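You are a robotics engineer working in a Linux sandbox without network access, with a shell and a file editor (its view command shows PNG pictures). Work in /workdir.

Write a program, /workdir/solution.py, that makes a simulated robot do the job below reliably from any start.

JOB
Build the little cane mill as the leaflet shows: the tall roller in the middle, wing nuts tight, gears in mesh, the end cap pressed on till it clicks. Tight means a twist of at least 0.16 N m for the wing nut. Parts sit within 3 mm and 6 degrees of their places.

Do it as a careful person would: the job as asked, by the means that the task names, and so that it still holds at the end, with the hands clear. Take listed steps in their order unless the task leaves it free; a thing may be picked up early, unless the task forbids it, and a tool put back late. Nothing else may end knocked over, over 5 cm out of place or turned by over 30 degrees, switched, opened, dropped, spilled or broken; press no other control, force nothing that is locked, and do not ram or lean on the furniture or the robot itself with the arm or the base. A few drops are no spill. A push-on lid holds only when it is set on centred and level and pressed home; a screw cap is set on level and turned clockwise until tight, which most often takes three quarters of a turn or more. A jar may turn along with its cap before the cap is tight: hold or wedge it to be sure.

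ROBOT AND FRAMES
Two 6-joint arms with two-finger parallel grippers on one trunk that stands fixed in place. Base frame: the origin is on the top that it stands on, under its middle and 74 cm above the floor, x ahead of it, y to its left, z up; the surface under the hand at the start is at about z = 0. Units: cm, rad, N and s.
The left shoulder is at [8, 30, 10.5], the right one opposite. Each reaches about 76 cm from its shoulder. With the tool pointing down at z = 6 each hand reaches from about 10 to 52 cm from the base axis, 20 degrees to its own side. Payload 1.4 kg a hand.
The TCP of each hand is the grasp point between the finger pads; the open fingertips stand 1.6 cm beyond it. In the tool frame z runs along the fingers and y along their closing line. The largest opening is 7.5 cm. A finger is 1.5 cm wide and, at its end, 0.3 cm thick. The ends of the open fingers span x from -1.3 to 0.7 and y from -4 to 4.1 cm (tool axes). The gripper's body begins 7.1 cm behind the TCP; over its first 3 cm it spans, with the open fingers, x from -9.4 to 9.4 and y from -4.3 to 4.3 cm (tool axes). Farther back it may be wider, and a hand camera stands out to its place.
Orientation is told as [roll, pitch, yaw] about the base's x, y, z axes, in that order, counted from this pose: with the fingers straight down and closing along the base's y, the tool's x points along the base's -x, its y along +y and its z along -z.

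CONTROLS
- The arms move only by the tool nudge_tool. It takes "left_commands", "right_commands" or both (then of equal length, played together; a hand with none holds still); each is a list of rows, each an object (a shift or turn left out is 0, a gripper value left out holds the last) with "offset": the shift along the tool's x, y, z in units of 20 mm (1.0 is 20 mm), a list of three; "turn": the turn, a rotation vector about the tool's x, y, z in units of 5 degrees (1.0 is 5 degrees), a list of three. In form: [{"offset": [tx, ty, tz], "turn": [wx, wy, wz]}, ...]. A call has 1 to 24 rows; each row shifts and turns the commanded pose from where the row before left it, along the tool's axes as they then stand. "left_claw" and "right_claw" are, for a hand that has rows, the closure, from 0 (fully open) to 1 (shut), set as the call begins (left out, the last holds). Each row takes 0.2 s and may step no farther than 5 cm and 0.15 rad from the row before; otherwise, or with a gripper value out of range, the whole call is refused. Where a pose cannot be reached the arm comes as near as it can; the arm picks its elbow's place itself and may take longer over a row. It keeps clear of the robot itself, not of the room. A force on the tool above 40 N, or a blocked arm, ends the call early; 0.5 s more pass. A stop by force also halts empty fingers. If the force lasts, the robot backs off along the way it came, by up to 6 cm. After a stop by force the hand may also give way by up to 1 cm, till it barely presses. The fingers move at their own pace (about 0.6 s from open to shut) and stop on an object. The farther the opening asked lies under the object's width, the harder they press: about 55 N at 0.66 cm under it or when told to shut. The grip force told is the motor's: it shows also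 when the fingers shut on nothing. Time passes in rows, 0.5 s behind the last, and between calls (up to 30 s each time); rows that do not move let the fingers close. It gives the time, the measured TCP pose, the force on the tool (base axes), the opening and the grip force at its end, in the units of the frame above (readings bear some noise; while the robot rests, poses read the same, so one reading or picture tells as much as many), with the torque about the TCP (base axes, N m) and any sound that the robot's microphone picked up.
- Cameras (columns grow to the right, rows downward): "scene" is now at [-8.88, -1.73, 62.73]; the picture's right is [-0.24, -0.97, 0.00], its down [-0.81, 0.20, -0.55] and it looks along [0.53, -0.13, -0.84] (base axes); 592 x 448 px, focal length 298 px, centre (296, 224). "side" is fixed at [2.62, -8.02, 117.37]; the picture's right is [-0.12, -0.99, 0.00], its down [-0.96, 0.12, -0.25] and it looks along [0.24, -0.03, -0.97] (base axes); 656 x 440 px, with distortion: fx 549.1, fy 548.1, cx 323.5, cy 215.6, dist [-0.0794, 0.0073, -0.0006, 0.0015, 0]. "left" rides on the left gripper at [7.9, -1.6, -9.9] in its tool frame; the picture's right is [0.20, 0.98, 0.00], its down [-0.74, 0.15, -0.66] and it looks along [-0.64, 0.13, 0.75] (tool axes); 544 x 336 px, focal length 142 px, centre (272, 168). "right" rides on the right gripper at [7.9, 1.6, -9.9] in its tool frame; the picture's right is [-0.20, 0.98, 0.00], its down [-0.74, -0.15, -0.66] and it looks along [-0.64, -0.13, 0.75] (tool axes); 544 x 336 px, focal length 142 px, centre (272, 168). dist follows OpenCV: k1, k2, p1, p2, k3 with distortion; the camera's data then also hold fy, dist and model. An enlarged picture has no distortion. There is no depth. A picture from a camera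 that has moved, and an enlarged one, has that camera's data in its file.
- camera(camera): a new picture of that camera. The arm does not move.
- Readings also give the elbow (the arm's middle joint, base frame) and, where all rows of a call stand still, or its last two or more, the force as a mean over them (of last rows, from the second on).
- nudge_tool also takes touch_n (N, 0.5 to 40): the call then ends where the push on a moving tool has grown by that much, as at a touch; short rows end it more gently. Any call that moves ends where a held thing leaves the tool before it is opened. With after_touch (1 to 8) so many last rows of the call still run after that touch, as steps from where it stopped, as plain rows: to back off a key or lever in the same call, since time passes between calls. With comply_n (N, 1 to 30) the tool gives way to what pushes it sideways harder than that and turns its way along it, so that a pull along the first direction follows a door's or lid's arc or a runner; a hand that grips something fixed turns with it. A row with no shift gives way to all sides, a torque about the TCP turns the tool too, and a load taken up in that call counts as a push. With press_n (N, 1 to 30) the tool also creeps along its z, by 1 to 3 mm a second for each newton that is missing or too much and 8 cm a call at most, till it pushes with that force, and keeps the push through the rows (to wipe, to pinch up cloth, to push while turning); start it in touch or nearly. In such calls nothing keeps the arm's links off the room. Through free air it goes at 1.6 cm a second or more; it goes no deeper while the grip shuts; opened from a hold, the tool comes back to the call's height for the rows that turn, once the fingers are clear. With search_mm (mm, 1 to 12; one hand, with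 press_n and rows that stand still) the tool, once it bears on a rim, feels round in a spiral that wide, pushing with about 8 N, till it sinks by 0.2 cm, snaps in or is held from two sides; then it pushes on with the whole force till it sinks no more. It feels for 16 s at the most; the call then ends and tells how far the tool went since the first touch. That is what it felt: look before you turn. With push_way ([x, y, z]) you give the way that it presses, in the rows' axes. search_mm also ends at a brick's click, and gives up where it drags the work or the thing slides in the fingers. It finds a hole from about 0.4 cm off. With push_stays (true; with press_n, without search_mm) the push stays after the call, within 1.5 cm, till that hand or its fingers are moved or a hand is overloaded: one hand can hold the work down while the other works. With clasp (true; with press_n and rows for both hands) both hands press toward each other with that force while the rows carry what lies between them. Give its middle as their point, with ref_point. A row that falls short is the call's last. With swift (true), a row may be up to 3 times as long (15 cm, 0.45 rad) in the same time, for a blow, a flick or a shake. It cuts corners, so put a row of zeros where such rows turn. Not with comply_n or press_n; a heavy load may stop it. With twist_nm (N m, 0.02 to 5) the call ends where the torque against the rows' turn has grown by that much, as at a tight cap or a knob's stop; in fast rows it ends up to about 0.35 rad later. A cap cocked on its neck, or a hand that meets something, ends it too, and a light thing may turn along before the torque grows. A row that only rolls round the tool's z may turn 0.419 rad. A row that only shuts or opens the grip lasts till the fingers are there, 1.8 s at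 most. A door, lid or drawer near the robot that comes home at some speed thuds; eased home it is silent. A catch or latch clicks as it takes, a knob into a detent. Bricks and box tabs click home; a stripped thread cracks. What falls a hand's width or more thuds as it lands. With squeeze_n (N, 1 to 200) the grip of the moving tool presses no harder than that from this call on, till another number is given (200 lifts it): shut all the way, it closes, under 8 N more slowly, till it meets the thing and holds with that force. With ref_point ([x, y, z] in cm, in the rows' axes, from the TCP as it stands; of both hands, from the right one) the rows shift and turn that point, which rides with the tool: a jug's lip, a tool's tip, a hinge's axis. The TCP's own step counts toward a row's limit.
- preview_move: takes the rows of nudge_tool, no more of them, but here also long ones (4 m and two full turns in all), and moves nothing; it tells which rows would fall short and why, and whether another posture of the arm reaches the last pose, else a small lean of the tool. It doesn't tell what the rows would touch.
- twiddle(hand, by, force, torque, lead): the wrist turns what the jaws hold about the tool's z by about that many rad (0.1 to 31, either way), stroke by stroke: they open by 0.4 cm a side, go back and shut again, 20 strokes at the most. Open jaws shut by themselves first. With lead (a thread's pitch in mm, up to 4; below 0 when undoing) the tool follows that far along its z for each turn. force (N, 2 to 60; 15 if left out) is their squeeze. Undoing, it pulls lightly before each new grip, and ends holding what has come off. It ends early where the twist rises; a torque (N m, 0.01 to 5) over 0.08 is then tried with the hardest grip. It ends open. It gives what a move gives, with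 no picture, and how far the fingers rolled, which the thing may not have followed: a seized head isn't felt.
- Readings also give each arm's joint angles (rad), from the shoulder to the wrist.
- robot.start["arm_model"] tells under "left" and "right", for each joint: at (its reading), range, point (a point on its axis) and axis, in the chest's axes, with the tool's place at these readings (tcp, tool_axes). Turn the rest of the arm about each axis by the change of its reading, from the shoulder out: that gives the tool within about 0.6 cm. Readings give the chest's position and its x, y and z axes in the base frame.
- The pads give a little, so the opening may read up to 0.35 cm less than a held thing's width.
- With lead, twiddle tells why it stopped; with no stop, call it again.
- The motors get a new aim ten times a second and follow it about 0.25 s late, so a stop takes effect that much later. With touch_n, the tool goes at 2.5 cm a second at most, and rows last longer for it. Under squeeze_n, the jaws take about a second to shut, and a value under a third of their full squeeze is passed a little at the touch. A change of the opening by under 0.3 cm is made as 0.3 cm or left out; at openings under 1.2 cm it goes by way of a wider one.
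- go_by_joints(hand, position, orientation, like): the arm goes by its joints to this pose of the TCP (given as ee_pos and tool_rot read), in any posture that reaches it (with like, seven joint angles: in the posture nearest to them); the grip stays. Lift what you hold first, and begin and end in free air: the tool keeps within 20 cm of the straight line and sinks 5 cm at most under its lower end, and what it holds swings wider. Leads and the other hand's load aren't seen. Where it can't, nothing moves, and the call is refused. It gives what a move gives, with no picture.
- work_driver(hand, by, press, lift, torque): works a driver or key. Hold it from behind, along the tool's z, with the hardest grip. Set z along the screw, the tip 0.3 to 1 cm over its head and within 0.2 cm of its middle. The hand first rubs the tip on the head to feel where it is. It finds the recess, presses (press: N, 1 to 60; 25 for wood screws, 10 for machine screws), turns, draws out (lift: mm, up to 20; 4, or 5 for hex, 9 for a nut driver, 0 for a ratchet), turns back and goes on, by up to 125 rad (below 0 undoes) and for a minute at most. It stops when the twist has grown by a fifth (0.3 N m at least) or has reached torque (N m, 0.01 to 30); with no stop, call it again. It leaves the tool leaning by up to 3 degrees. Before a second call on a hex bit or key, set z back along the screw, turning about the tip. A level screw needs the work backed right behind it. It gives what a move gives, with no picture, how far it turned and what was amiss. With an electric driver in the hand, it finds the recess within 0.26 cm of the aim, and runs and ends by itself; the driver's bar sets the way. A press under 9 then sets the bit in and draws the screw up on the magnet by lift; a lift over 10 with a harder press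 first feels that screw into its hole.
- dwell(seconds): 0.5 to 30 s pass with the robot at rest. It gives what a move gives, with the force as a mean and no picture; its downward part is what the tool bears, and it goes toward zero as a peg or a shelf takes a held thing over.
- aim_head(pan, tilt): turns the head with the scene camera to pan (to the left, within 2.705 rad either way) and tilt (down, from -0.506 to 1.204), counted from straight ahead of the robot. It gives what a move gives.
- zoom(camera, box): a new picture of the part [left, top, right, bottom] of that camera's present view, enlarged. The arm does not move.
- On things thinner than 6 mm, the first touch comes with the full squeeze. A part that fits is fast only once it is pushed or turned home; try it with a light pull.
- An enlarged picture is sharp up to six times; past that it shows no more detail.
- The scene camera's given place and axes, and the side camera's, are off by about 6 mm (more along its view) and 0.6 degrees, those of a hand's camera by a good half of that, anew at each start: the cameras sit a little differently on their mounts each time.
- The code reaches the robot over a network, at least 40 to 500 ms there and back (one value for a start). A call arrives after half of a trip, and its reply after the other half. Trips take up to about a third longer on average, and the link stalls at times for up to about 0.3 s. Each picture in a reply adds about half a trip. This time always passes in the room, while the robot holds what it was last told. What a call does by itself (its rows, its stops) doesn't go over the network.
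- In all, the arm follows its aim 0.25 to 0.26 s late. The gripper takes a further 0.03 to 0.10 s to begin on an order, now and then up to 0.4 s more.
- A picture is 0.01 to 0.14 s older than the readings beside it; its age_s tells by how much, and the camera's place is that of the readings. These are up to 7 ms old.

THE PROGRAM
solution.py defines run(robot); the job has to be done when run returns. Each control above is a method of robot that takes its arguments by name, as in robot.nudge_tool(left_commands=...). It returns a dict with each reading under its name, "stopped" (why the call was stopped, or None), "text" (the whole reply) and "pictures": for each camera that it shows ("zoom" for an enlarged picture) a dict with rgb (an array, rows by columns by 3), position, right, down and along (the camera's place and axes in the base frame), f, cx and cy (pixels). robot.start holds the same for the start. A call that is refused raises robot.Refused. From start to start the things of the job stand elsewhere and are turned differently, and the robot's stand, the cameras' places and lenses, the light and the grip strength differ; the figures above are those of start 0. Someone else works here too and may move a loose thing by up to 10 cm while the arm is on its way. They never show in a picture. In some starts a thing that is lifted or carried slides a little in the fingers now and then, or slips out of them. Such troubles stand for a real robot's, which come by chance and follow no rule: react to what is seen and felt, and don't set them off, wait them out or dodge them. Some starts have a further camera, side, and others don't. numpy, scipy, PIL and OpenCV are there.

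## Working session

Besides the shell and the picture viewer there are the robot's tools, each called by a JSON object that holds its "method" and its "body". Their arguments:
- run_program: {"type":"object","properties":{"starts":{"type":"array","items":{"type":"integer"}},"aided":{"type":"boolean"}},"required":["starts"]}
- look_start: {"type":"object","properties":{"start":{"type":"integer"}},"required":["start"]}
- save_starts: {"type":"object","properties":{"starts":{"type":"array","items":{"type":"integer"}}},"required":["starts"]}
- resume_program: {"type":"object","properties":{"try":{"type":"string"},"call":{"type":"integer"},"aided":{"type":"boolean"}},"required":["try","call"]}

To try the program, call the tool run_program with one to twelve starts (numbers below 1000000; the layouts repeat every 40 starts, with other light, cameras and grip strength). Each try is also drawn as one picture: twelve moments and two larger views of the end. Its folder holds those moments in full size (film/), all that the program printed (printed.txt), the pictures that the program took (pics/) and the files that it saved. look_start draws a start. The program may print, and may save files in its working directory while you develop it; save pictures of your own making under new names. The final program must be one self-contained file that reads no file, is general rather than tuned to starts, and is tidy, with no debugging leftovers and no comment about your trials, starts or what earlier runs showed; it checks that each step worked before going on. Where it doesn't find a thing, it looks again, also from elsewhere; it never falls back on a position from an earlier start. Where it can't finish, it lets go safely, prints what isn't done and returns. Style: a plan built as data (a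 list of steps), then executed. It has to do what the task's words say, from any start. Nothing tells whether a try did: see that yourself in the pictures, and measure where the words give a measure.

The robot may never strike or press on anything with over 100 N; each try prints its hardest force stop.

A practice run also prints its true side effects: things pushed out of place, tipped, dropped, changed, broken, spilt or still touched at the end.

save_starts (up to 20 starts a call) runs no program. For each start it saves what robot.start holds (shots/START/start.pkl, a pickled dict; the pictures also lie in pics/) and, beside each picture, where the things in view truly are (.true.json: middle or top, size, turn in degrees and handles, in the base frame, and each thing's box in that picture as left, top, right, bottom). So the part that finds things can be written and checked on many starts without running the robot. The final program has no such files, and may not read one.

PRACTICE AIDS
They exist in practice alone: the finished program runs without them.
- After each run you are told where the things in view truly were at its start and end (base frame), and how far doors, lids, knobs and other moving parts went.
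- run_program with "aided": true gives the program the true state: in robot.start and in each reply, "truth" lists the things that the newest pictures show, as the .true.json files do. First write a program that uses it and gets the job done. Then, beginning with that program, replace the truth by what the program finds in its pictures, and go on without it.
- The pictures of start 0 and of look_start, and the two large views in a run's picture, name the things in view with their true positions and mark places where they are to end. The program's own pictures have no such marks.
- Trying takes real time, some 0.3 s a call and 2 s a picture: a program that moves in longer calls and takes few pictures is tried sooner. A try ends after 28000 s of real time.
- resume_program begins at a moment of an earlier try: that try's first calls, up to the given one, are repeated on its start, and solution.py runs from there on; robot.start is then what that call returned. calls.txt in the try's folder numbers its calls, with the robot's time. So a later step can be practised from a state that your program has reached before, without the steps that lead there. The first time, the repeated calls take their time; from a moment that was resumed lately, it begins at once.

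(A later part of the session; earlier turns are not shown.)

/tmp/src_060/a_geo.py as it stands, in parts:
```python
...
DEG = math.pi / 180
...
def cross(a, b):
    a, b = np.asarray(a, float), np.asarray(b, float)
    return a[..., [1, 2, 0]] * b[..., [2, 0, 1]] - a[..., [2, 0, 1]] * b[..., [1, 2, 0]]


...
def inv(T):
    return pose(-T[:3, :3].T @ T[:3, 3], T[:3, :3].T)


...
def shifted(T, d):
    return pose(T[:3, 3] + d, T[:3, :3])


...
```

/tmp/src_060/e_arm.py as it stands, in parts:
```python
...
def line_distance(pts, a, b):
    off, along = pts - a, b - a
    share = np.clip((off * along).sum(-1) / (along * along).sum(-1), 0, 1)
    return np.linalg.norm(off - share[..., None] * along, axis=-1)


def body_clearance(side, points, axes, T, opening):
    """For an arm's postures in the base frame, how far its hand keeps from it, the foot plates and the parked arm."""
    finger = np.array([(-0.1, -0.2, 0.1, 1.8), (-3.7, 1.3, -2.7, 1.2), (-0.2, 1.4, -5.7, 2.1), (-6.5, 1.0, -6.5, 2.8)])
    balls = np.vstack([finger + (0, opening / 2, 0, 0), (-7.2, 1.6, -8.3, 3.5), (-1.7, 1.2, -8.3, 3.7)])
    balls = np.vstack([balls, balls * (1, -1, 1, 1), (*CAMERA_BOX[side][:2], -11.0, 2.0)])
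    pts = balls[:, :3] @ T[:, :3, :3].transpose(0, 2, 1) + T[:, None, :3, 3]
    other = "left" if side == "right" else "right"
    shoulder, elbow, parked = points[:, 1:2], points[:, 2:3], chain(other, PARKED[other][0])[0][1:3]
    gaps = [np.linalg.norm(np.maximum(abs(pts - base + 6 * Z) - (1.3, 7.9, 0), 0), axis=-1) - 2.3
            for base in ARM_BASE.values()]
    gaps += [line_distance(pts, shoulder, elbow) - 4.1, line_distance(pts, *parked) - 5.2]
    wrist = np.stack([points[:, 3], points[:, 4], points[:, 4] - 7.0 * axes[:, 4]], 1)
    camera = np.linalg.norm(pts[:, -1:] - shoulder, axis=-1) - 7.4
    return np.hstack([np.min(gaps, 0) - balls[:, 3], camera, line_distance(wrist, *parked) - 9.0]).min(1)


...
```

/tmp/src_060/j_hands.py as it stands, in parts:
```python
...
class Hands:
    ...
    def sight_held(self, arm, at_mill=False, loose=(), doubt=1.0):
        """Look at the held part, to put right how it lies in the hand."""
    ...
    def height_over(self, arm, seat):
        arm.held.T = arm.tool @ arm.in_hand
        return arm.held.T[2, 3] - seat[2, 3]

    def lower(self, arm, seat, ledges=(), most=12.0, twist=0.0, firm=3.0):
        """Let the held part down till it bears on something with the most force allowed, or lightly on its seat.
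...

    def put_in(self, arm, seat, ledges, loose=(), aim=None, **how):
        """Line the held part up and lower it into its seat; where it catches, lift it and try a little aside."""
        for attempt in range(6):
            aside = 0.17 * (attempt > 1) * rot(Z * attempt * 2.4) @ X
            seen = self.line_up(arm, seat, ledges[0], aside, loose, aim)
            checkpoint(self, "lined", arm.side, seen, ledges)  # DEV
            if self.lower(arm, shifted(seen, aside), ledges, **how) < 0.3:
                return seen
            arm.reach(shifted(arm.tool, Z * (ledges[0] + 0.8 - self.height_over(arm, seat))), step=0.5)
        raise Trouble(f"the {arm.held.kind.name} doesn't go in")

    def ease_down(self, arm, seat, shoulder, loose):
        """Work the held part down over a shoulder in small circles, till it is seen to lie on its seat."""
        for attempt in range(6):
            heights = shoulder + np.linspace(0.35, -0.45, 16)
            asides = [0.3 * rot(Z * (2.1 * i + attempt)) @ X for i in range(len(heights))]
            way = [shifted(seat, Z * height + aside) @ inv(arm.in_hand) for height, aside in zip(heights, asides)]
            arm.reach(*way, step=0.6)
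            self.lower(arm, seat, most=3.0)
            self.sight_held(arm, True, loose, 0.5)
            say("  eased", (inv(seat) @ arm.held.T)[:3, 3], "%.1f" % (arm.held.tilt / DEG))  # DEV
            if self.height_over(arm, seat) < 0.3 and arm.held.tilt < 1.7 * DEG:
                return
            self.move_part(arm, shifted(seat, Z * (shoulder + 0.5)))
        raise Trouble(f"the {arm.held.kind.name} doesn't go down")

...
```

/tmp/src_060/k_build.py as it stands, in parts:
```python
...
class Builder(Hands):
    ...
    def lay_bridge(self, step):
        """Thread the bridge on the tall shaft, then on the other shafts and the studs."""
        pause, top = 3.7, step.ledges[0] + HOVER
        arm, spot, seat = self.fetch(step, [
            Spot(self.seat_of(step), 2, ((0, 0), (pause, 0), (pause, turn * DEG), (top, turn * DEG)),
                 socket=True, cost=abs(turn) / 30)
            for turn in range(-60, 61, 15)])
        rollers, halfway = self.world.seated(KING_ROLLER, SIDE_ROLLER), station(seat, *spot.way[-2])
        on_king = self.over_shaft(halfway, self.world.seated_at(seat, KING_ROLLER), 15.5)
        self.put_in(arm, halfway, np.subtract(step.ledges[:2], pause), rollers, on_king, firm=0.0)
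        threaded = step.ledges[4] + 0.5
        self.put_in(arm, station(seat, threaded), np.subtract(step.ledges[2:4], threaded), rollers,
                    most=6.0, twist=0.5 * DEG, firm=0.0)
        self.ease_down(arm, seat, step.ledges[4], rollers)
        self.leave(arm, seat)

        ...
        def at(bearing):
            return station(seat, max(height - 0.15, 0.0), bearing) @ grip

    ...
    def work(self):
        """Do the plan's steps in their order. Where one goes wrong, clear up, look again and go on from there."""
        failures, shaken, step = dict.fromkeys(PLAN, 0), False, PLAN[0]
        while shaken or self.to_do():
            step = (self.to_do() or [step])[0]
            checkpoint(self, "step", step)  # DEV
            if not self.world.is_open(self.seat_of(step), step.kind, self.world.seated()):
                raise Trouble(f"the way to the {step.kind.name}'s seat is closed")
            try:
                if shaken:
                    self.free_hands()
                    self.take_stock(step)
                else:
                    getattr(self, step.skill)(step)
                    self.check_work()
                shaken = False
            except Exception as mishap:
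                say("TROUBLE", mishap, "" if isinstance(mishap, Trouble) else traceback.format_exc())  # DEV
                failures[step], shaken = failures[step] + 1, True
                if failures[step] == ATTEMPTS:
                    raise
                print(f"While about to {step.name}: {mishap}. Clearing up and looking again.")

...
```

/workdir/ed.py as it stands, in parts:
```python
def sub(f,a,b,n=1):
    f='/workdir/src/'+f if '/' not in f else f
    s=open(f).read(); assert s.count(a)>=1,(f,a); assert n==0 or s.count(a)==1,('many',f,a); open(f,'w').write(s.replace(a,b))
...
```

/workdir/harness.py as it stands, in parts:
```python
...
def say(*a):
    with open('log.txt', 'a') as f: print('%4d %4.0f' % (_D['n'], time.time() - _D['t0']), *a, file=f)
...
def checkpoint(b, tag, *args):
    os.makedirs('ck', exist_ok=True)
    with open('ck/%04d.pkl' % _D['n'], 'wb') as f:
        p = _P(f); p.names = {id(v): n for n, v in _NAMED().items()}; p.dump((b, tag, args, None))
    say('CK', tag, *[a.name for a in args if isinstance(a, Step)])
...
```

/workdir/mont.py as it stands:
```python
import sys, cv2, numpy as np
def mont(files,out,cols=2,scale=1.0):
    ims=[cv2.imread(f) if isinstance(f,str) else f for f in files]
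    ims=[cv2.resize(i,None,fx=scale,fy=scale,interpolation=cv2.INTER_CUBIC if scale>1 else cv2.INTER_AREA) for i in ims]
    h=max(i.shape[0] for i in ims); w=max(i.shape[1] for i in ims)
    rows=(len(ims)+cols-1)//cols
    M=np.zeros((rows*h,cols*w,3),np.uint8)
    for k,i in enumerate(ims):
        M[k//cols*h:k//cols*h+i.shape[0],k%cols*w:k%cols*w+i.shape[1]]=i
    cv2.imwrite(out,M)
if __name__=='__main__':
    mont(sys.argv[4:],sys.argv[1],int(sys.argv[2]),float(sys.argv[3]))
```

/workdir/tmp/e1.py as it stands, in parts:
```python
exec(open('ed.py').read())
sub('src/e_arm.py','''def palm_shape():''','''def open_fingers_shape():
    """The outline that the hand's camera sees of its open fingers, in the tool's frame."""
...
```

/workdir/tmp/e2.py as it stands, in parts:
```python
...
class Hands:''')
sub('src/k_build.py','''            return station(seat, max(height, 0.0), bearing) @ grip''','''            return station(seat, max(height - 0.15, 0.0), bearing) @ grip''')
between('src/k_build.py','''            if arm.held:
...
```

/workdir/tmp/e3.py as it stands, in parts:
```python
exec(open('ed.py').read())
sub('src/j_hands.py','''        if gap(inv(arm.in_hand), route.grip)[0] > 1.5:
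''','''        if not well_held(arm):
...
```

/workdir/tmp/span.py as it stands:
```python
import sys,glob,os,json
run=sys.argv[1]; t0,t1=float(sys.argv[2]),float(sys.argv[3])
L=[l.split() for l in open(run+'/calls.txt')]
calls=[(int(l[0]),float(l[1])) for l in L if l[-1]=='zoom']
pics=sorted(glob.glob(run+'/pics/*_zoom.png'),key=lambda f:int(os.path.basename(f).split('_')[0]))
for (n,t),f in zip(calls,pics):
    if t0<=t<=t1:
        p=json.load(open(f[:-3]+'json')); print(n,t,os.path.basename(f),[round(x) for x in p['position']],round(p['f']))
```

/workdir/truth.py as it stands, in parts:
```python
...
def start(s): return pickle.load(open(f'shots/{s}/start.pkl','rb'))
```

View /workdir/tmp/m.png

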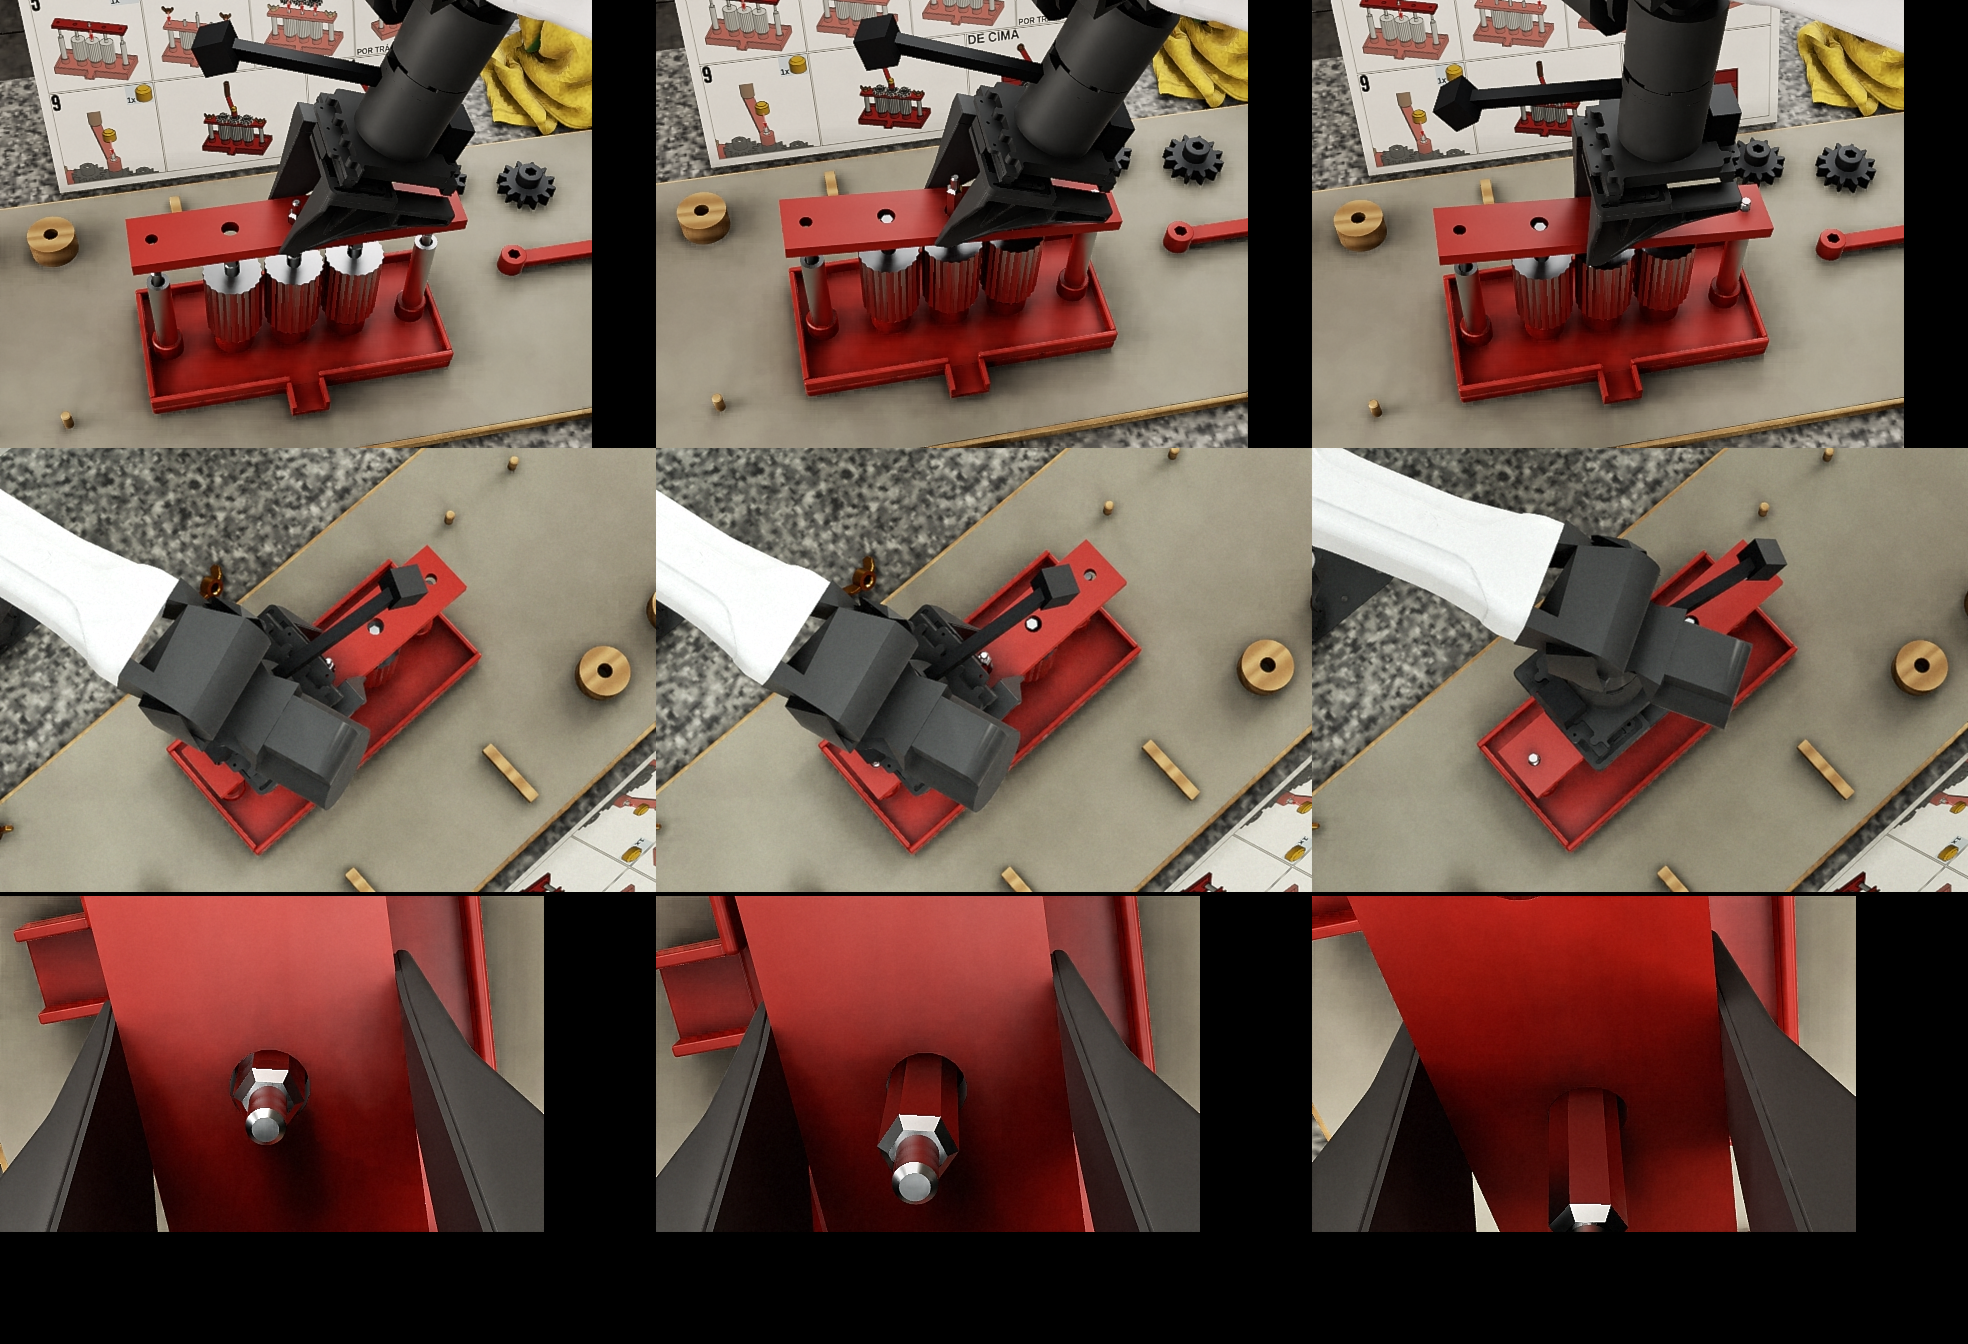

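```bash
cd /workdir/runs/060_start405/pics && python3 ../../../mont.py ../../../tmp/m.png 4 0.75 779_zoom.png 785_zoom.png 786_zoom.png 784_zoom.png 798_zoom.png 828_zoom.png 835_zoom.png 834_zoom.png 848_zoom.png 876_zoom.png 884_zoom.png 893_zoom.png; sed -n 724,840p ../calls.txt | grep nudge | tr '\n' ';'
```

```text
724 1134.1 s nudge_tool;728 1144.1 s nudge_tool;729 1146.9 s nudge_tool;733 1152.9 s nudge_tool;734 1154.2 s nudge_tool;735 1155.9 s nudge_tool;736 1157.6 s nudge_tool;737 1158.9 s nudge_tool;738 1160.1 s nudge_tool;739 1161.3 s nudge_tool;740 1162.4 s nudge_tool;741 1164.4 s nudge_tool;742 1170.3 s nudge_tool;743 1174.2 s nudge_tool;776 1195.9 s nudge_tool;777 1202.0 s nudge_tool;778 1206.2 s nudge_tool;782 1209.2 s nudge_tool;783 1210.3 s nudge_tool;784 1211.4 s nudge_tool;785 1213.3 s nudge_tool;786 1214.4 s nudge_tool;787 1216.1 s nudge_tool;788 1218.6 s nudge_tool;789 1219.6 s nudge_tool;790 1221.1 s nudge_tool;791 1227.3 s nudge_tool;792 1231.8 s nudge_tool;823 1252.0 s nudge_tool;824 1258.0 s nudge_tool;825 1262.3 s nudge_tool;826 1263.3 s nudge_tool;830 1266.3 s nudge_tool;831 1268.2 s nudge_tool;832 1269.2 s nudge_tool;833 1270.3 s nudge_tool;834 1272.1 s nudge_tool;835 1274.4 s nudge_tool;839 1280.7 s nudge_tool;
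```

View /workdir/tmp/m.png

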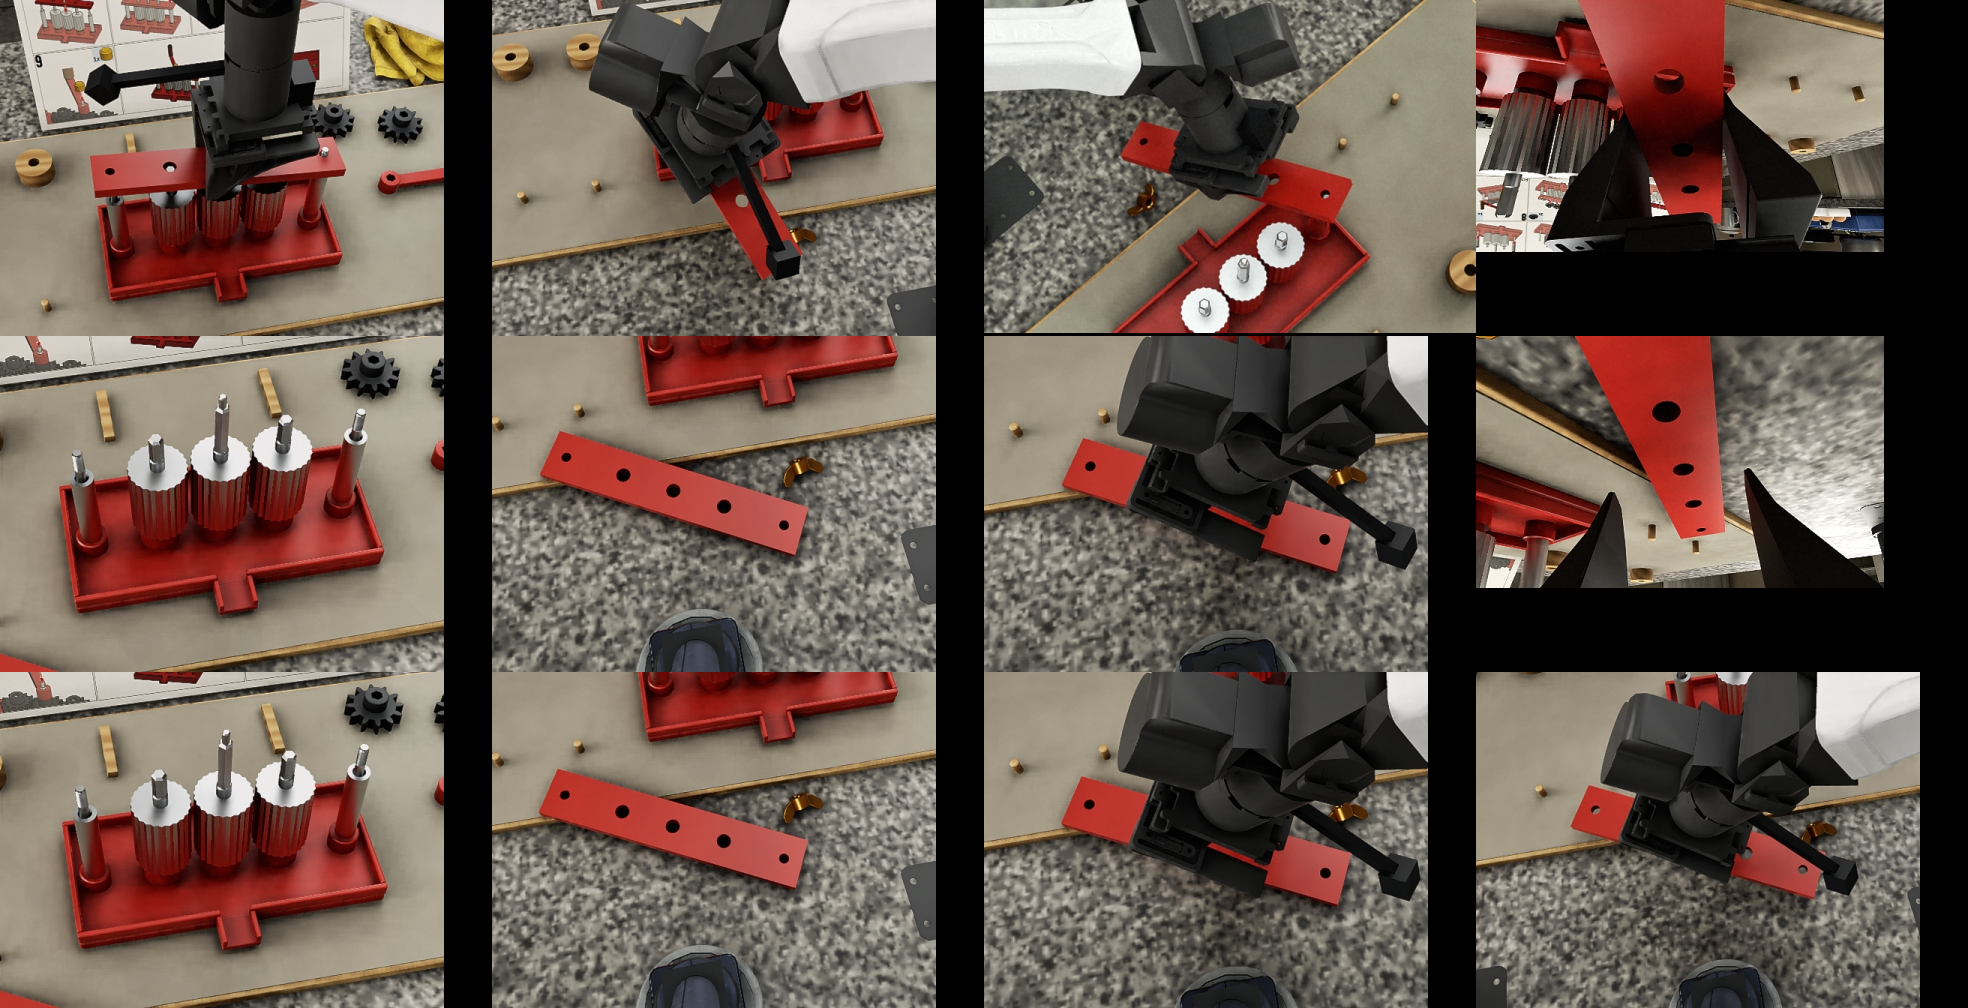

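```bash
cd /workdir && cat exp/go.py; cat harness.py | sed -n 1,37p; python3 - <<'E'
L=[l.split() for l in open('runs/060_start401/calls.txt')]
s=''.join('z' if l[-1]=='zoom' else '.' for l in L)
import re
for m in re.finditer('z{12,}',s): print(m.start()+1,m.end(),L[m.start()][1])
E
```

```text
def experiment(robot):
    words = open('/workdir/exp/ck.txt').read().split()
    b, args = restore(words[0])
    if len(words) > 1: del PLAN[int(words[1]):]
    for arm in b.world.arms.values():
        if arm.mount_doubt == 1.0 and not arm.held and len(words) > 2:
            arm.set_opening(OPEN); arm.send([{}, {}]); b.calibrate(arm)
    go_on(b)

# ======== dev harness
import os, pickle, sys, time, traceback, io
np.set_printoptions(precision=2, suppress=True, linewidth=200)
_D = dict(n=0, t0=time.time(), img=0, robot=None)
def say(*a):
    with open('log.txt', 'a') as f: print('%4d %4.0f' % (_D['n'], time.time() - _D['t0']), *a, file=f)
def show(tag, fit):
    os.makedirs('dbg', exist_ok=True); views = []
    for s in fit.sightings:
        if s.view not in views: views.append(s.view)
    ims = []
    for v in views:
        im = v.rgb[..., ::-1].copy()
        for s in fit.sightings:
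            if s.view is v:
                for p in s.trace()[1]: cv2.circle(im, tuple((p * 16).astype(int)), 9, (0, 255, 0), -1, cv2.LINE_AA, 4)
        ims.append(cv2.copyMakeBorder(im, 0, 448 - im.shape[0], 0, 0, 0))
    cv2.imwrite('dbg/%04d_%s.jpg' % (_D['n'], tag), np.hstack(ims), [1, 90])
_NAMED = lambda: {**{'K' + k.name: k for k in KINDS}, **{'S' + s.name: s for s in PLAN}, **{n: v for n, v in globals().items() if n.endswith('_SHAPE') or isinstance(v, type) and v.__module__ == Shape.__module__}}
class _P(pickle.Pickler):
    def persistent_id(s, o):
        if isinstance(o, _Robot): return 'robot'
        return s.names.get(id(o))
class _U(pickle.Unpickler):
    def persistent_load(s, n): return _D['robot'] if n == 'robot' else _NAMED()[n]
def checkpoint(b, tag, *args):
    os.makedirs('ck', exist_ok=True)
    with open('ck/%04d.pkl' % _D['n'], 'wb') as f:
        p = _P(f); p.names = {id(v): n for n, v in _NAMED().items()}; p.dump((b, tag, args, None))
    say('CK', tag, *[a.name for a in args if isinstance(a, Step)])
def restore(path):
    b, tag, args, parts = _U(open(path, 'rb')).load()
    b.link.clicks = getattr(b.link, 'clicks', 0); b.link.last = _D['robot'].start; _D['n'] = int(os.path.basename(path)[:4])
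    for a in b.world.arms.values(): _old_arm(a)
    return b, args
def extra(r): return ' / '.join(l for l in r['text'].splitlines() if not l.startswith(('time_s', 'left_', 'right_', 'chest', 'head', 'left joints', 'right joints')))[:500]
5 76 11.9
377 400 598.9
```

```bash
cd /workdir && python3 tmp/span.py runs/060_start401 470 600 | tail -32; sed -n 335,377p runs/060_start401/calls.txt | grep nudge | tr '\n' ';'
```

```text
316 503.2 358_zoom.png [-8, -1, 63] 1223
317 503.6 359_zoom.png [51, -10, 116] 1878
325 513.6 367_zoom.png [31, -13, 24] 242
326 514.0 368_zoom.png [-8, -1, 63] 1257
327 514.5 369_zoom.png [51, -10, 116] 1919
328 515.3 370_zoom.png [-8, -1, 63] 1163
329 515.7 371_zoom.png [51, -10, 116] 1751
333 537.0 376_zoom.png [33, 17, 7] 356
334 537.5 377_zoom.png [-8, -1, 63] 1499
335 537.8 378_zoom.png [51, -10, 116] 2627
344 549.7 387_zoom.png [35, 21, 9] 310
345 550.1 388_zoom.png [-8, -1, 63] 1472
346 550.5 389_zoom.png [51, -10, 116] 2072
349 561.4 393_zoom.png [20, -22, 10] 312
350 561.8 394_zoom.png [-8, -1, 63] 1416
351 562.2 395_zoom.png [51, -10, 116] 2148
352 562.7 396_zoom.png [20, -22, 10] 665
353 563.1 397_zoom.png [20, -22, 10] 180
354 563.5 398_zoom.png [-8, -1, 63] 1414
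355 563.9 399_zoom.png [51, -10, 116] 2146
357 566.1 401_zoom.png [20, -22, 10] 659
358 566.6 402_zoom.png [20, -22, 10] 179
359 567.0 403_zoom.png [-8, -1, 63] 1428
360 567.4 404_zoom.png [51, -10, 116] 2163
368 578.1 412_zoom.png [17, -24, 9] 282
369 578.5 413_zoom.png [-8, -1, 63] 1468
370 578.9 414_zoom.png [51, -10, 116] 2210
371 579.7 415_zoom.png [-8, -1, 63] 1163
372 580.1 416_zoom.png [51, -10, 116] 1751
377 598.9 422_zoom.png [-8, -1, 63] 1163
378 599.3 423_zoom.png [51, -10, 116] 1751
379 599.9 424_zoom.png [-8, -1, 63] 1190
336 539.4 s nudge_tool;337 540.3 s nudge_tool;338 541.2 s nudge_tool;339 543.0 s nudge_tool;340 544.0 s nudge_tool;341 545.0 s nudge_tool;342 546.6 s nudge_tool;343 549.4 s nudge_tool;347 557.0 s nudge_tool;348 561.1 s nudge_tool;356 565.8 s nudge_tool;361 569.4 s nudge_tool;362 570.9 s nudge_tool;363 572.1 s nudge_tool;364 573.6 s nudge_tool;365 574.8 s nudge_tool;366 576.3 s nudge_tool;367 577.9 s nudge_tool;373 589.5 s nudge_tool;374 593.0 s nudge_tool;375 594.2 s nudge_tool;376 598.7 s nudge_tool;
```

```bash
cd /workdir && python3 tmp/span.py runs/060_start401 598 700 | tail -22; cd runs/060_start401/pics; python3 ../../../mont.py ../../../tmp/m.png 4 0.75 413_zoom.png 414_zoom.png 415_zoom.png 416_zoom.png 422_zoom.png 423_zoom.png 424_zoom.png 425_zoom.png; ls | sort -n | sed -n '830,846p' | tr '\n' ' '; cat 417*.json 418*.json 2>/dev/null | head -30; ls ../film
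```

```text
396 606.8 441_zoom.png [51, -10, 116] 2763
397 607.2 442_zoom.png [-8, -1, 63] 1499
398 607.6 443_zoom.png [51, -10, 116] 2914
399 608.1 444_zoom.png [-8, -1, 63] 1499
400 608.5 445_zoom.png [51, -10, 116] 2898
404 622.5 449_zoom.png [46, 18, 16] 352
405 623.0 450_zoom.png [-8, -1, 63] 1499
406 623.4 451_zoom.png [51, -10, 116] 2660
413 633.1 459_zoom.png [47, 18, 16] 306
414 633.5 460_zoom.png [-8, -1, 63] 1499
415 633.9 461_zoom.png [51, -10, 116] 2093
418 643.6 464_zoom.png [7, 11, 13] 305
419 643.9 465_zoom.png [-8, -1, 63] 1264
420 644.3 466_zoom.png [51, -10, 116] 2358
434 676.8 481_zoom.png [20, -11, 12] 381
435 677.2 482_zoom.png [-8, -1, 63] 1499
436 677.6 483_zoom.png [51, -10, 116] 2919
446 690.4 493_zoom.png [19, -9, 11] 339
447 690.8 494_zoom.png [-8, -1, 63] 1263
448 691.2 495_zoom.png [51, -10, 116] 2360
452 699.6 500_zoom.png [26, -5, 24] 334
453 700.0 501_zoom.png [-8, -1, 63] 1397
854_zoom.png 855_zoom.json 855_zoom.png 913_zoom.json 913_zoom.png 914_zoom.json 914_zoom.png 915_zoom.json 915_zoom.png 916_zoom.json 916_zoom.png 917_zoom.json 917_zoom.png 920_zoom.json 920_zoom.png 921_zoom.json 921_zoom.png 00_0s.png
01_43s.png
02_81s.png
03_151s.png
04_243s.png
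05_407s.png
06_561s.png
07_773s.png
08_953s.png
09_1179s.png
10_1382s.png
11_1679s.png
```

View /workdir/tmp/m.png

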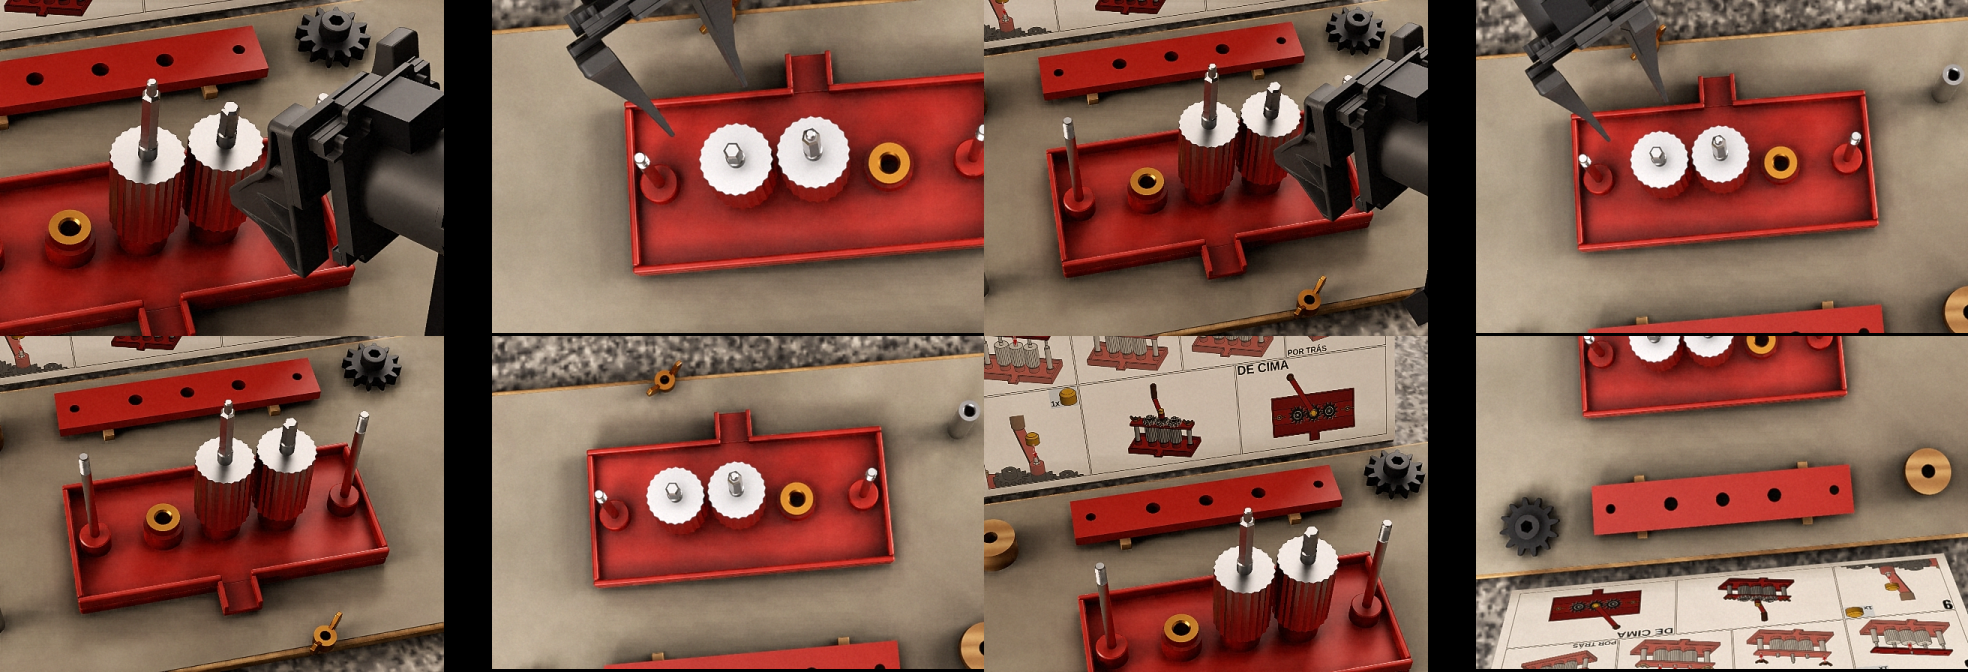

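```bash
cd /workdir && cat > solution.py <<'E'
def run(robot):
    print(robot.start["text"])
E
```

```text
(no output)
```

{"method": "resume_program", "body": {"try": "060_start401", "call": 374}}

```text
start 401: the program ran to its end; ended at 593 s after 0 calls; force stops 0; side effects: none; picture: runs/061_start401/film.png
truly, at the start (base frame, cm): bronze bush middle [57.5, 32.0, 1.2], turned 80.0 degrees; side roller middle [43.6, 30.5, 7.1], turned 86.0 degrees; iron gear middle [48.5, -30.8, 2.4], turned 158.0 degrees; bronze bush middle [22.6, 18.2, 2.4], turned 52.0 degrees; king roller middle [46.5, 8.0, 8.9], turned -90.0 degrees; iron gear middle [47.0, -44.5, 2.4], turned -141.0 degrees; bronze bush middle [23.1, 11.5, 2.4], turned 160.0 degrees; side roller middle [56.7, 21.8, 2.8], turned -68.0 degrees; iron gear middle [47.7, -54.4, 2.4], turned 81.0 degrees; spacer tube middle [27.0, 16.0, 5.0], turned -90.0 degrees; spacer tube middle [27.0, 8.0, 5.0], turned -90.0 degrees; bridge plate middle [47.5, -12.0, 2.5], turned -90.0 degrees; mill crank middle [32.6, -49.4, 4.7], turned -69.0 degrees; wing nut middle [20.5, -17.8, 2.3], turned 131.0 degrees; wing nut middle [17.7, -39.8, 1.1], turned -69.0 degrees; end cap middle [23.3, -40.7, 2.0], turned 12.0 degrees
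truly, at the end (base frame, cm): bronze bush middle [32.6, -7.0, 3.5], turned -180.0 degrees; side roller middle [32.6, -17.0, 8.5], turned 55.0 degrees; iron gear middle [48.5, -30.8, 2.4], turned 158.0 degrees; bronze bush middle [32.5, -17.0, 3.5], turned 155.0 degrees; king roller middle [32.5, -12.0, 10.2], turned 135.0 degrees; iron gear middle [47.0, -44.5, 2.4], turned -141.0 degrees; bronze bush middle [32.6, -12.0, 3.5], turned 86.0 degrees; side roller middle [56.7, 21.8, 2.8], turned -68.0 degrees; iron gear middle [47.7, -54.4, 2.4], turned 81.0 degrees; spacer tube middle [27.0, 16.0, 5.0], turned -90.0 degrees; spacer tube middle [27.0, 8.0, 5.0], turned -90.0 degrees; bridge plate middle [47.5, -12.0, 2.5], turned -90.0 degrees; mill crank middle [32.6, -49.4, 4.7], turned -69.0 degrees; wing nut middle [20.5, -17.8, 2.3], turned 131.0 degrees; wing nut middle [17.7, -39.8, 1.1], turned -69.0 degrees; end cap middle [23.3, -40.7, 2.0], turned 12.0 degrees
time_s: 593.0
left_ee_pos: [-5.07, 61.12, 17.68]
left_tool_rot: [0.0, -0.536, 1.908]
left_ft_force: [-0.2, 0.8, 0.3]
left_torque: [-0.03, -0.02, -0.01]
left_grip_width: 4.48
left_gripper_force: 0.1
left_joint angles: [-1.913, -0.091, 0.0, 1.752, 0.946, 1.567, -0.005]
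left_elbow: [6.11, 29.6, 36.79]
right_ee_pos: [38.39, -56.89, 23.81]
right_tool_rot: [1.206, -0.772, -1.41]
right_ft_force: [-1.3, 2.6, 0.1]
right_torque: [0.0, 0.01, -0.01]
right_grip_width: 5.28
right_gripper_force: 0.0
right_joint angles: [-1.033, -0.031, 0.0, 1.951, 0.07, 0.682, 0.433]
right_elbow: [6.6, -31.0, 36.9]
right joints allow a turn about the tool's z of: [1.571, -2.443]
chest position: [0.0, 0.0, 10.5]
chest axes: [[1.0, 0.0, 0.0], [0.0, 1.0, 0.0], [0.0, 0.0, 1.0]]
head pan, tilt: [-0.187, 0.942]
```

{"method": "resume_program", "body": {"try": "060_start401", "call": 373}}

```text
start 401: the program ran to its end; ended at 590 s after 0 calls; force stops 0; side effects: none; picture: runs/062_start401/film.png
truly, at the start (base frame, cm): bronze bush middle [57.5, 32.0, 1.2], turned 80.0 degrees; side roller middle [43.6, 30.5, 7.1], turned 86.0 degrees; iron gear middle [48.5, -30.8, 2.4], turned 158.0 degrees; bronze bush middle [22.6, 18.2, 2.4], turned 52.0 degrees; king roller middle [46.5, 8.0, 8.9], turned -90.0 degrees; iron gear middle [47.0, -44.5, 2.4], turned -141.0 degrees; bronze bush middle [23.1, 11.5, 2.4], turned 160.0 degrees; side roller middle [56.7, 21.8, 2.8], turned -68.0 degrees; iron gear middle [47.7, -54.4, 2.4], turned 81.0 degrees; spacer tube middle [27.0, 16.0, 5.0], turned -90.0 degrees; spacer tube middle [27.0, 8.0, 5.0], turned -90.0 degrees; bridge plate middle [47.5, -12.0, 2.5], turned -90.0 degrees; mill crank middle [32.6, -49.4, 4.7], turned -69.0 degrees; wing nut middle [20.5, -17.8, 2.3], turned 131.0 degrees; wing nut middle [17.7, -39.8, 1.1], turned -69.0 degrees; end cap middle [23.3, -40.7, 2.0], turned 12.0 degrees
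truly, at the end (base frame, cm): bronze bush middle [32.6, -7.0, 3.5], turned -180.0 degrees; side roller middle [32.6, -17.0, 8.5], turned 55.0 degrees; iron gear middle [48.5, -30.8, 2.4], turned 158.0 degrees; bronze bush middle [32.5, -17.0, 3.5], turned 155.0 degrees; king roller middle [32.5, -12.0, 10.2], turned 135.0 degrees; iron gear middle [47.0, -44.5, 2.4], turned -141.0 degrees; bronze bush middle [32.6, -12.0, 3.5], turned 86.0 degrees; side roller middle [56.7, 21.8, 2.8], turned -68.0 degrees; iron gear middle [47.7, -54.4, 2.4], turned 81.0 degrees; spacer tube middle [27.0, 16.0, 5.0], turned -90.0 degrees; spacer tube middle [27.0, 8.0, 5.0], turned -90.0 degrees; bridge plate middle [47.5, -12.0, 2.5], turned -90.0 degrees; mill crank middle [32.6, -49.4, 4.7], turned -69.0 degrees; wing nut middle [20.5, -17.8, 2.3], turned 131.0 degrees; wing nut middle [17.7, -39.8, 1.1], turned -69.0 degrees; end cap middle [23.3, -40.7, 2.0], turned 12.0 degrees
time_s: 589.5
left_ee_pos: [-5.07, 61.12, 17.68]
left_tool_rot: [0.0, -0.536, 1.908]
left_ft_force: [-0.2, 0.8, 0.2]
left_torque: [-0.04, -0.02, -0.01]
left_grip_width: 4.48
left_gripper_force: 0.1
left_joint angles: [-1.915, -0.091, 0.0, 1.752, 0.946, 1.567, -0.005]
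left_elbow: [6.11, 29.6, 36.79]
right_ee_pos: [21.26, -23.2, 40.7]
right_tool_rot: [-2.765, -0.991, -3.096]
right_ft_force: [1.0, 0.5, -0.5]
right_torque: [-0.01, -0.06, 0.05]
right_grip_width: 5.28
right_gripper_force: 0.0
right_joint angles: [0.161, -1.424, 0.0, 2.461, -0.024, 1.292, -0.066]
right_elbow: [-17.8, -33.9, 14.4]
right hand out of reach, approached as far as the arm can: row 9 (row 9: the arm can't take that pose from this posture; short by 1.8 cm and 0.052 rad)
right joints allow a turn about the tool's z of: [0.0, 0.0]
chest position: [0.0, 0.0, 10.5]
chest axes: [[1.0, 0.0, 0.0], [0.0, 1.0, 0.0], [0.0, 0.0, 1.0]]
head pan, tilt: [-0.187, 0.942]
```

```bash
cd /workdir && cp /tmp/final_060.py solution.py
```

```text
(no output)
```

```bash
cd /workdir && python3 - <<'E'
from ed import sub
sub('src/e_arm.py','''    """For an arm's postures in the base frame, how far its hand keeps from it, the foot plates and the parked arm."""''',
'''    """For an arm's postures in the base frame, how far its hand keeps from it, the foot plates and the parked arm,
    and its wrist from the axis of its base, near which the arm can't follow a path."""''')
sub('src/e_arm.py','''    return np.hstack([np.min(gaps, 0) - balls[:, 3], camera, line_distance(wrist, *parked) - 9.0]).min(1)''',
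'''    off_axis = ((points[:, 4:5] - points[:, :1]) * cross(axes[:, 1:2], Z)).sum(-1) - 3.0
    return np.hstack([np.min(gaps, 0) - balls[:, 3], camera, off_axis, line_distance(wrist, *parked) - 9.0]).min(1)''')
sub('src/j_hands.py','''    def put_in(self, arm, seat, ledges, loose=(), aim=None, **how):
        """Line the held part up and lower it into its seat; where it catches, lift it and try a little aside."""
        for attempt in range(6):''','''    def lies_level(self, arm, seat, loose):
        """Look whether the held part has come down to a seat with both its ends."""
        self.sight_held(arm, True, loose, 0.5)
        say("  level", (inv(seat) @ arm.held.T)[:3, 3], "%.1f" % (arm.held.tilt / DEG))  # DEV
        return self.height_over(arm, seat) < 0.3 and arm.held.tilt < 1.7 * DEG

    def put_in(self, arm, seat, ledges, loose=(), aim=None, by_ends=False, **how):
        """Line the held part up and lower it into its seat; where it catches, lift it and try a little aside.
        A part that goes in by its ends may catch at one of them unfelt, so it is looked at."""
        for attempt in range(6):''')
sub('src/j_hands.py','''            if self.lower(arm, shifted(seen, aside), ledges, **how) < 0.3:
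                return seen
''','''            felt = self.lower(arm, shifted(seen, aside), ledges, **how) < 0.3
            if felt and (not by_ends or self.lies_level(arm, seen, loose)):
                return seen
''')
sub('src/j_hands.py','''            self.sight_held(arm, True, loose, 0.5)
            say("  eased", (inv(seat) @ arm.held.T)[:3, 3], "%.1f" % (arm.held.tilt / DEG))  # DEV
            if self.height_over(arm, seat) < 0.3 and arm.held.tilt < 1.7 * DEG:
                return
''','''            if self.lies_level(arm, seat, loose):
                return
''')
sub('src/k_build.py','''                    most=6.0, twist=0.5 * DEG, firm=0.0)
        self.ease_down(arm, seat, step.ledges[4], rollers)
''','''                    by_ends=True, most=6.0, twist=0.5 * DEG, firm=0.0)
        self.ease_down(arm, seat, step.ledges[4], rollers)
        checkpoint(self, "eased", arm.side, seat)  # DEV
''')
sub('src/k_build.py','''                print(f"While about to {step.name}: {mishap}. Clearing up and looking again.")''',
'''                print(f"{self.link.last['time_s']:.0f} s, {step.name}: {mishap}. Clearing up and looking again.")''')
E
sed -n 52,100p harness.py; grep -n "CK" runs/059_start312/log.txt | grep -B1 -A4 bridge; cat exp/noside.py; cat exp/press.py
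```

```text
                with open('moves.txt', 'a') as o: print(_D['n'], name, {a: (len(v) if 'commands' in a else v) for a, v in k.items()}, '|', extra(r), file=o)
            return r
        return call
_run = run
def run(robot):
    _D['robot'] = robot = _Robot(robot); _D['t0'] = time.time()
    try: experiment(robot)
    except Exception: say(traceback.format_exc())
    say('END')
def experiment(robot): _run(robot)
def go_on(b): b.work(); b.withdraw()
def _old_arm(a):
    if hasattr(a, 'drawn_mount'):
        a.first_mount, a.mount_doubt = a.drawn_mount @ pose(a.errors[12:15], rot(a.errors[15:18])), 1.0; a.errors[12:18] = 0; del a.drawn_mount
273: 478 1273 CK lined
289: 496 1358 CK step put on the bridge
297: 518 1404 CK over put on the bridge
302: 526 1414 CK lined
310: 538 1451 CK lined
322: 554 1513 CK step start the right wing nut
330: 569 1544 CK over start the right wing nut
def experiment(robot):
    robot.start = dict(robot.start, pictures={k: v for k, v in robot.start['pictures'].items() if k != 'side'})
    _run(robot)
def experiment(robot):
    b = Builder(robot); b.get_ready()
    seat = pose((-12, -4, 0))
    arm, _, T = b.fetch(PLAN[-1], [Spot(seat, 24, ((0, 0), (1, 0), (2, 0)))])
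    b.lower(arm, T, most=3.0)
    b.sight_held(arm)
    for force in range(6, 61, 3):
        reply = arm.reach(shifted(T, -0.2 * Z) @ inv(arm.in_hand), force=force, step=0.3)
        say('press', force, '%.2f' % b.height_over(arm, T), reply[arm.side + '_ft_force'], extra(reply))
        if force % 9 == 0:
            keep = arm.in_hand
            with suppress(Trouble): b.sight_held(arm)
            say('   slid', (inv(keep) @ arm.in_hand)[:3, 3], rotvec(inv(keep) @ arm.in_hand) / DEG); arm.in_hand = keep
        if reply['stopped']: break
    b.let_go(arm)
```

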